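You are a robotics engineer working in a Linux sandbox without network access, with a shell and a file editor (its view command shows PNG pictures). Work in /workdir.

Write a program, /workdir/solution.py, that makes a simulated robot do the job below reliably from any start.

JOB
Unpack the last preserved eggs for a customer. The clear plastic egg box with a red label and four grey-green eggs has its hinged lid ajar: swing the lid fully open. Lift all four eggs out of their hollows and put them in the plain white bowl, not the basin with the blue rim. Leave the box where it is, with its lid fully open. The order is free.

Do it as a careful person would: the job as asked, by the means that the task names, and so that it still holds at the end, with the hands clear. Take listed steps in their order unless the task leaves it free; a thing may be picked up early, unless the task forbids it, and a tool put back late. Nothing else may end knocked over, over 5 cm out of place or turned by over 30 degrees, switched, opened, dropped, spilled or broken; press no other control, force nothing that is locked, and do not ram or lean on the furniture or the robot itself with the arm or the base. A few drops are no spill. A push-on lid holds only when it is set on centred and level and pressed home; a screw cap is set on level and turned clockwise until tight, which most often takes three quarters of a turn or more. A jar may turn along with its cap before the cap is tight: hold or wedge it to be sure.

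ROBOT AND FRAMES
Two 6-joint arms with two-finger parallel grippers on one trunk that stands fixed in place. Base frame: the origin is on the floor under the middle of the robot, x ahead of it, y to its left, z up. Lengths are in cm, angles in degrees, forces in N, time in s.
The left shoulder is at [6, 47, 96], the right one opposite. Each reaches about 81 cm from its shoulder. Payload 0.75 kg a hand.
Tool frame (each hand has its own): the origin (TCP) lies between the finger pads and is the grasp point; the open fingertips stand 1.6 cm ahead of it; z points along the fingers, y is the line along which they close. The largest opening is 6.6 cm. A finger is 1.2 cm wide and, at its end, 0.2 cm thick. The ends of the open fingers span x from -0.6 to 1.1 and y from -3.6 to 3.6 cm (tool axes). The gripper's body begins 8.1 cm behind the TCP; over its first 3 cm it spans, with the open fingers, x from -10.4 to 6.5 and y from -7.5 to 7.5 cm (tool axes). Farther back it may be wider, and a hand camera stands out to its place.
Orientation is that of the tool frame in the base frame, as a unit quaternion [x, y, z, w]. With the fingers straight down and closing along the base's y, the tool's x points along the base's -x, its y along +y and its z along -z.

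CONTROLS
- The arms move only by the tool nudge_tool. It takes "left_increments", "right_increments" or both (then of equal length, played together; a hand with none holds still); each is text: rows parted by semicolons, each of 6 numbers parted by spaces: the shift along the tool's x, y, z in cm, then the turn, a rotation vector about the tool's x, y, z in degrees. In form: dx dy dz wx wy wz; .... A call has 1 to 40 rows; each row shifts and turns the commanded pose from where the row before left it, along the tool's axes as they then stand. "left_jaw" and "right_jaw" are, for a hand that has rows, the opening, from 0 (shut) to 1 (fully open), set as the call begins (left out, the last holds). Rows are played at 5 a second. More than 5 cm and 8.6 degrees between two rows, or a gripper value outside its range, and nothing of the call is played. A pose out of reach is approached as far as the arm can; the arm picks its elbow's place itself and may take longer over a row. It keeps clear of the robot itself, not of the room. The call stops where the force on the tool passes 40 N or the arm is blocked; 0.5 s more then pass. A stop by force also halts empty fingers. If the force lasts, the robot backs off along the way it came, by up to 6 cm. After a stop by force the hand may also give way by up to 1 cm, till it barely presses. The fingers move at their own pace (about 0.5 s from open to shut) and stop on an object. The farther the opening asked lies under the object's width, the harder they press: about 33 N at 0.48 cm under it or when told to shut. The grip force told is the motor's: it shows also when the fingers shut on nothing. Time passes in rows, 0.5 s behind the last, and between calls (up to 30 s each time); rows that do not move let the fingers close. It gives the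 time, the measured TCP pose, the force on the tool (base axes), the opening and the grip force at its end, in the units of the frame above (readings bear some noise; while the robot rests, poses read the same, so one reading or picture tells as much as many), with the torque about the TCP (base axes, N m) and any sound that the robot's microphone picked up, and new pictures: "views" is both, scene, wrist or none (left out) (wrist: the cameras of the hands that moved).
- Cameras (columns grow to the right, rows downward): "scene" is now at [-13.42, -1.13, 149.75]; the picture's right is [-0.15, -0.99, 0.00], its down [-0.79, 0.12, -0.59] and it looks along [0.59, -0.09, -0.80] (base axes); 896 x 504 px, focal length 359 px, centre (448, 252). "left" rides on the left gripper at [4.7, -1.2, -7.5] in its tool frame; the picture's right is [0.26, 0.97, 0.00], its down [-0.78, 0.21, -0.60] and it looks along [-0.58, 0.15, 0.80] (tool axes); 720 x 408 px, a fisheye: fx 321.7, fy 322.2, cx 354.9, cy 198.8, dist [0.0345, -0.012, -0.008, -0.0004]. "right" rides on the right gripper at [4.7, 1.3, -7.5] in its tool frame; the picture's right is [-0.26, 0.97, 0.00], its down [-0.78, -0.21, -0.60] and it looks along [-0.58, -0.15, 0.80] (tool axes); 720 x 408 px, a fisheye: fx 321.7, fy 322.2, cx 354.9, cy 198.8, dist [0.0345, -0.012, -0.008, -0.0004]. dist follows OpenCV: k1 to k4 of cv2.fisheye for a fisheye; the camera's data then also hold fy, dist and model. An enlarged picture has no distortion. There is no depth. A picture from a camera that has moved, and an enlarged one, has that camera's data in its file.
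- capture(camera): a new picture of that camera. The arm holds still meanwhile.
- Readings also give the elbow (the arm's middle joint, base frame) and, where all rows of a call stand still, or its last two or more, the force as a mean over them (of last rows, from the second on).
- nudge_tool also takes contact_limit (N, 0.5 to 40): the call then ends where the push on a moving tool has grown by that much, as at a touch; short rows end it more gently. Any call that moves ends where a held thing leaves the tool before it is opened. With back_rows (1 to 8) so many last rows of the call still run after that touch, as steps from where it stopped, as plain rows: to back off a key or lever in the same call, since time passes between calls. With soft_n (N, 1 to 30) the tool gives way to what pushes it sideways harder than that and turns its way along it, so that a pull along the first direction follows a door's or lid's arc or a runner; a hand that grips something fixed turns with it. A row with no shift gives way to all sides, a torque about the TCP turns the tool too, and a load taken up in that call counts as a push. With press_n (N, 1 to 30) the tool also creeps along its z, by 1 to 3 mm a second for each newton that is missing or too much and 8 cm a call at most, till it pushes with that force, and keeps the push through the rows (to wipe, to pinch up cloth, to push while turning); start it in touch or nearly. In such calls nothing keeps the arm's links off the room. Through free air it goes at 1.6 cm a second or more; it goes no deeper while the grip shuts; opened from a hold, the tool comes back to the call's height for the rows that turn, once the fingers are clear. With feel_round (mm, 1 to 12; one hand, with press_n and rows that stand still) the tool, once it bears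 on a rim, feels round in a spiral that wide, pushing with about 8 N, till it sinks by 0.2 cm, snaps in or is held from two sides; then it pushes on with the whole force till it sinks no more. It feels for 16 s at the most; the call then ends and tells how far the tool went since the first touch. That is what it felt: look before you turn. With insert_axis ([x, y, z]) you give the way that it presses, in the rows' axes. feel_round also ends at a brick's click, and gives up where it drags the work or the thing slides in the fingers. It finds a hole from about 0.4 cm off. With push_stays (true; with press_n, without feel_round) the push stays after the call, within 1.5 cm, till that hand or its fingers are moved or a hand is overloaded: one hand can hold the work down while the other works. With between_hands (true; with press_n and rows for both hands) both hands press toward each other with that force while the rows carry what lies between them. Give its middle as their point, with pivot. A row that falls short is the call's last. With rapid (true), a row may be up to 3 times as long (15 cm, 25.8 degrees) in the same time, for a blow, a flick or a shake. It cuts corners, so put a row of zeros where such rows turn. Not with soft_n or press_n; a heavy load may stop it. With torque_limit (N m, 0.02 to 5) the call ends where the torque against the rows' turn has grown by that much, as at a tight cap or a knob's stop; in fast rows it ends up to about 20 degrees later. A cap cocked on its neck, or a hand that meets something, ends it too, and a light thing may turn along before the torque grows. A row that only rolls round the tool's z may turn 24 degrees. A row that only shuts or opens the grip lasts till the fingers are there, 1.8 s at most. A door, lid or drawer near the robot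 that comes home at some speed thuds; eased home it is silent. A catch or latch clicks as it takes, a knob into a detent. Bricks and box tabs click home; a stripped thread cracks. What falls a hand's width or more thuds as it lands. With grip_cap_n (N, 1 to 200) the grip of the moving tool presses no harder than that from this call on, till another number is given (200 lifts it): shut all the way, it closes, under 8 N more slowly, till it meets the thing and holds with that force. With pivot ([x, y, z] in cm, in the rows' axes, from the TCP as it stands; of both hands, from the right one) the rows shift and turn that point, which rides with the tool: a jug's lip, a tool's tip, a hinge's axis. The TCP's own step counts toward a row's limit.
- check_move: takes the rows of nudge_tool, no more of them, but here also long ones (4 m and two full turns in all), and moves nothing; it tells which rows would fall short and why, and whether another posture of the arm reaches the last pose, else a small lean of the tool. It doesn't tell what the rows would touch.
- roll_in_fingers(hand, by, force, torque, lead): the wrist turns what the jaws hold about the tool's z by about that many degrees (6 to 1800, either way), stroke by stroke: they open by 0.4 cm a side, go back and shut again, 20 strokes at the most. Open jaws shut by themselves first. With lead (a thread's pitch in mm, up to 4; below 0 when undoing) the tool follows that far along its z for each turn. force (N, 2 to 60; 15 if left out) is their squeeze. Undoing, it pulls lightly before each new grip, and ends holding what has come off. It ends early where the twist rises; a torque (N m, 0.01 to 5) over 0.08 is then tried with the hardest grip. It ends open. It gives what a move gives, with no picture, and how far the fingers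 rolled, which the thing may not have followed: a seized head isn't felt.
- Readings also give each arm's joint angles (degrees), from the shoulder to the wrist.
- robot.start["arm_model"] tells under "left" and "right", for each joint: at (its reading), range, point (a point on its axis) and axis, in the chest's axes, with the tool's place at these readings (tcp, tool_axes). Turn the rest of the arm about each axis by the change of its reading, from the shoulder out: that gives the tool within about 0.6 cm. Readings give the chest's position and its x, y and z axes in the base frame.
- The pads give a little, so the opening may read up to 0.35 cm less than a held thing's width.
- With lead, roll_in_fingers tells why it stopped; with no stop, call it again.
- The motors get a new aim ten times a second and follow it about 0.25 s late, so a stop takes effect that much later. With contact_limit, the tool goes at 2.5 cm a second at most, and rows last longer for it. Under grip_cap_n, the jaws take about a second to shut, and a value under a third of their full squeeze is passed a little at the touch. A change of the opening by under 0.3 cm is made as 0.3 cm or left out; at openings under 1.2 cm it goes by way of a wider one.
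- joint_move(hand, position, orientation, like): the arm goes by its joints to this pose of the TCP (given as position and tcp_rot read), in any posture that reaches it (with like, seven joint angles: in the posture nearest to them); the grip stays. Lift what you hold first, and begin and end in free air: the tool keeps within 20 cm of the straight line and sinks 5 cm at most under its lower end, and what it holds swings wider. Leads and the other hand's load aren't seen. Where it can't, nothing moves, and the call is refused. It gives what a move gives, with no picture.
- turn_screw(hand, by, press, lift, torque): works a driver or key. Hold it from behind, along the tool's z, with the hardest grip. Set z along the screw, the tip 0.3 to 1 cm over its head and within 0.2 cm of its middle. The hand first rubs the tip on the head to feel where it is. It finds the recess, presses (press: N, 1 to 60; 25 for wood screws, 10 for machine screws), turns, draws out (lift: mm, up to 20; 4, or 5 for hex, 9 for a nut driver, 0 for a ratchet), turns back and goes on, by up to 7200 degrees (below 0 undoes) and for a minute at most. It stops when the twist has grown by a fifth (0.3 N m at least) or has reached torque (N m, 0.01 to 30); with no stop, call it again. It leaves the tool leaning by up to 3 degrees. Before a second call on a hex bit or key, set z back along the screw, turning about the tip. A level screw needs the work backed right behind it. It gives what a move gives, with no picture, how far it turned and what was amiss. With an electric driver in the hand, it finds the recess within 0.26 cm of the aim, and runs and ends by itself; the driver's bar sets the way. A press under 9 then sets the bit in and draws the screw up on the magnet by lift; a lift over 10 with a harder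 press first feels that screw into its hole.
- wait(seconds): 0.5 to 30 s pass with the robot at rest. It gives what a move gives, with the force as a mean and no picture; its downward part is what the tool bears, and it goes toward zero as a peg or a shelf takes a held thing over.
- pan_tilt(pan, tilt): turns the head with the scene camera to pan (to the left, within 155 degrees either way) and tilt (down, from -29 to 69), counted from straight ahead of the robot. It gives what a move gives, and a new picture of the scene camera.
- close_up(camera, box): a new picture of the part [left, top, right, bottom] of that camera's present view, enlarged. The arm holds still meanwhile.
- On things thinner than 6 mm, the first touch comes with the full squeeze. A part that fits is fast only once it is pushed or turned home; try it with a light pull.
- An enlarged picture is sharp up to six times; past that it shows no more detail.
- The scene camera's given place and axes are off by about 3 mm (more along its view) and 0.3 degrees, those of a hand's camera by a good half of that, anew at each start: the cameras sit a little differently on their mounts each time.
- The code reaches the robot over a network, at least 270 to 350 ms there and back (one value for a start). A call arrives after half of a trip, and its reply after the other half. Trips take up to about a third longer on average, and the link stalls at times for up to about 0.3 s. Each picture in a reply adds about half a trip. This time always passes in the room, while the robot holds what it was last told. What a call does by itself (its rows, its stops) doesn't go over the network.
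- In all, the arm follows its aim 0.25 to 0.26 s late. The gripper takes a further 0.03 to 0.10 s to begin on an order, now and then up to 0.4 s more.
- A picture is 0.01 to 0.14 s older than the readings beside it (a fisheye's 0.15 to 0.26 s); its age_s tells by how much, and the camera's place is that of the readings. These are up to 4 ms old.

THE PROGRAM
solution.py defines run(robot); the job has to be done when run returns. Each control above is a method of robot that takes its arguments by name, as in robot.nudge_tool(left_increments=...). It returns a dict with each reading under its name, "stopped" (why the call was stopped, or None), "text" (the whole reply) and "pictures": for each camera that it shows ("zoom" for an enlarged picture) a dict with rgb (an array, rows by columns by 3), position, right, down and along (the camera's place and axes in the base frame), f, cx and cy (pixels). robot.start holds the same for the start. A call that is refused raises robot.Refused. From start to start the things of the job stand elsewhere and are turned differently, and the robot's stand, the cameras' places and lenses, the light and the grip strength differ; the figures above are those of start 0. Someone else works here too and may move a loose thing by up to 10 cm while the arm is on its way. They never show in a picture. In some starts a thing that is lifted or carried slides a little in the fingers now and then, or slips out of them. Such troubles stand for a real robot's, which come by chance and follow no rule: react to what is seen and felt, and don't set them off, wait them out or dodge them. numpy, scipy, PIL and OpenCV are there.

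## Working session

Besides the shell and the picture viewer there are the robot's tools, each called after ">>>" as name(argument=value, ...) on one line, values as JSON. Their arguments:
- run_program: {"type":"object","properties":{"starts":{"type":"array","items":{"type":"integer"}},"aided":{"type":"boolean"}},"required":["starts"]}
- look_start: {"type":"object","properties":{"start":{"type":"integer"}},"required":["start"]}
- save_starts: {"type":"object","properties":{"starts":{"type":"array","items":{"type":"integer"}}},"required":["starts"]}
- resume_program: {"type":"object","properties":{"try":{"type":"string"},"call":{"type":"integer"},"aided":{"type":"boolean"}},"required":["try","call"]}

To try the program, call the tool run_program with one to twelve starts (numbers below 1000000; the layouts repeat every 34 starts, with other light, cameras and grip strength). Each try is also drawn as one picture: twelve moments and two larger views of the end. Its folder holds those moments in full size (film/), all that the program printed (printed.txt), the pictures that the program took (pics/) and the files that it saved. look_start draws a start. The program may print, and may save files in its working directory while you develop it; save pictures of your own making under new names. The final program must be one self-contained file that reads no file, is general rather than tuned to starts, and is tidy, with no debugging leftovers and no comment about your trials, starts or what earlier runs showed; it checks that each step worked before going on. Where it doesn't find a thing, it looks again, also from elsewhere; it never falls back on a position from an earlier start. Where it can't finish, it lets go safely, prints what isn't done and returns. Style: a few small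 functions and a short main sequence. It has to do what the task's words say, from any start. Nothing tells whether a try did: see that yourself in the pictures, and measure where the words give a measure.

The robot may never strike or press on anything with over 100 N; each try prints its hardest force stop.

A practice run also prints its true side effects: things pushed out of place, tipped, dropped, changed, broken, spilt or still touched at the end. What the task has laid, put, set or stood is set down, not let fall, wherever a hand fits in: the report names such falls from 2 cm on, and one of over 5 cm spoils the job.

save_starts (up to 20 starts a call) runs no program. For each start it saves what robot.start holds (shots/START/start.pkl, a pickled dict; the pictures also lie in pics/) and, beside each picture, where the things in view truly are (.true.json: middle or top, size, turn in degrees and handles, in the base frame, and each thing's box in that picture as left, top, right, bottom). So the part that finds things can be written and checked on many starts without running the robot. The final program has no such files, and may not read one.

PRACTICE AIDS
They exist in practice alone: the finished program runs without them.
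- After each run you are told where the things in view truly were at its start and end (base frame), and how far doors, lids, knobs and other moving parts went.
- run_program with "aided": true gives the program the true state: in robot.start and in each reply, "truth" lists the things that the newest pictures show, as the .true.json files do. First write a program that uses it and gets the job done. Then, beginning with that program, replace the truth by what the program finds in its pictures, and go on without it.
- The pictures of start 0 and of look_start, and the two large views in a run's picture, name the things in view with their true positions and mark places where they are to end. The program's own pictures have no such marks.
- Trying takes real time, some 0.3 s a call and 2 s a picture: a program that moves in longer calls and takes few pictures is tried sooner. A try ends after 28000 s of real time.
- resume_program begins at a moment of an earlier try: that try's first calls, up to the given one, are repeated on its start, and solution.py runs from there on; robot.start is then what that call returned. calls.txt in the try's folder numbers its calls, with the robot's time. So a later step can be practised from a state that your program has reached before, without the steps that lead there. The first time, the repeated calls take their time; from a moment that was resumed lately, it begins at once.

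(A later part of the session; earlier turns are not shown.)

View /tmp/final_zoom.png

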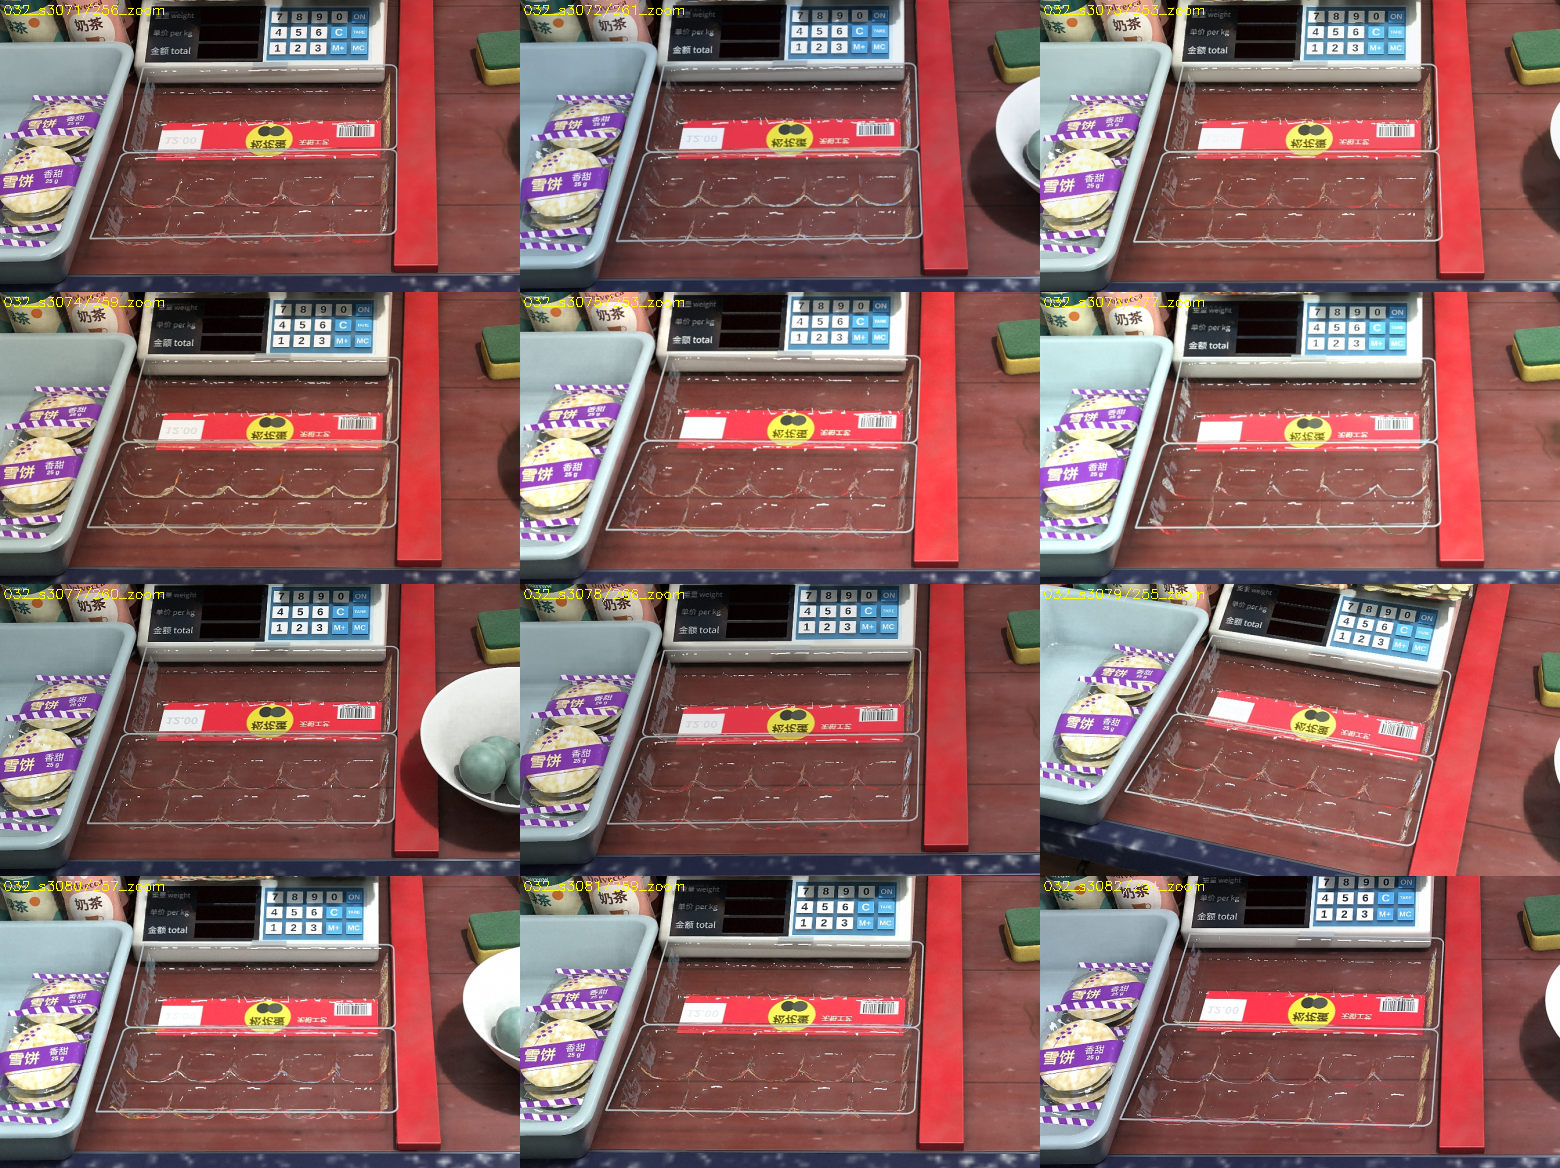

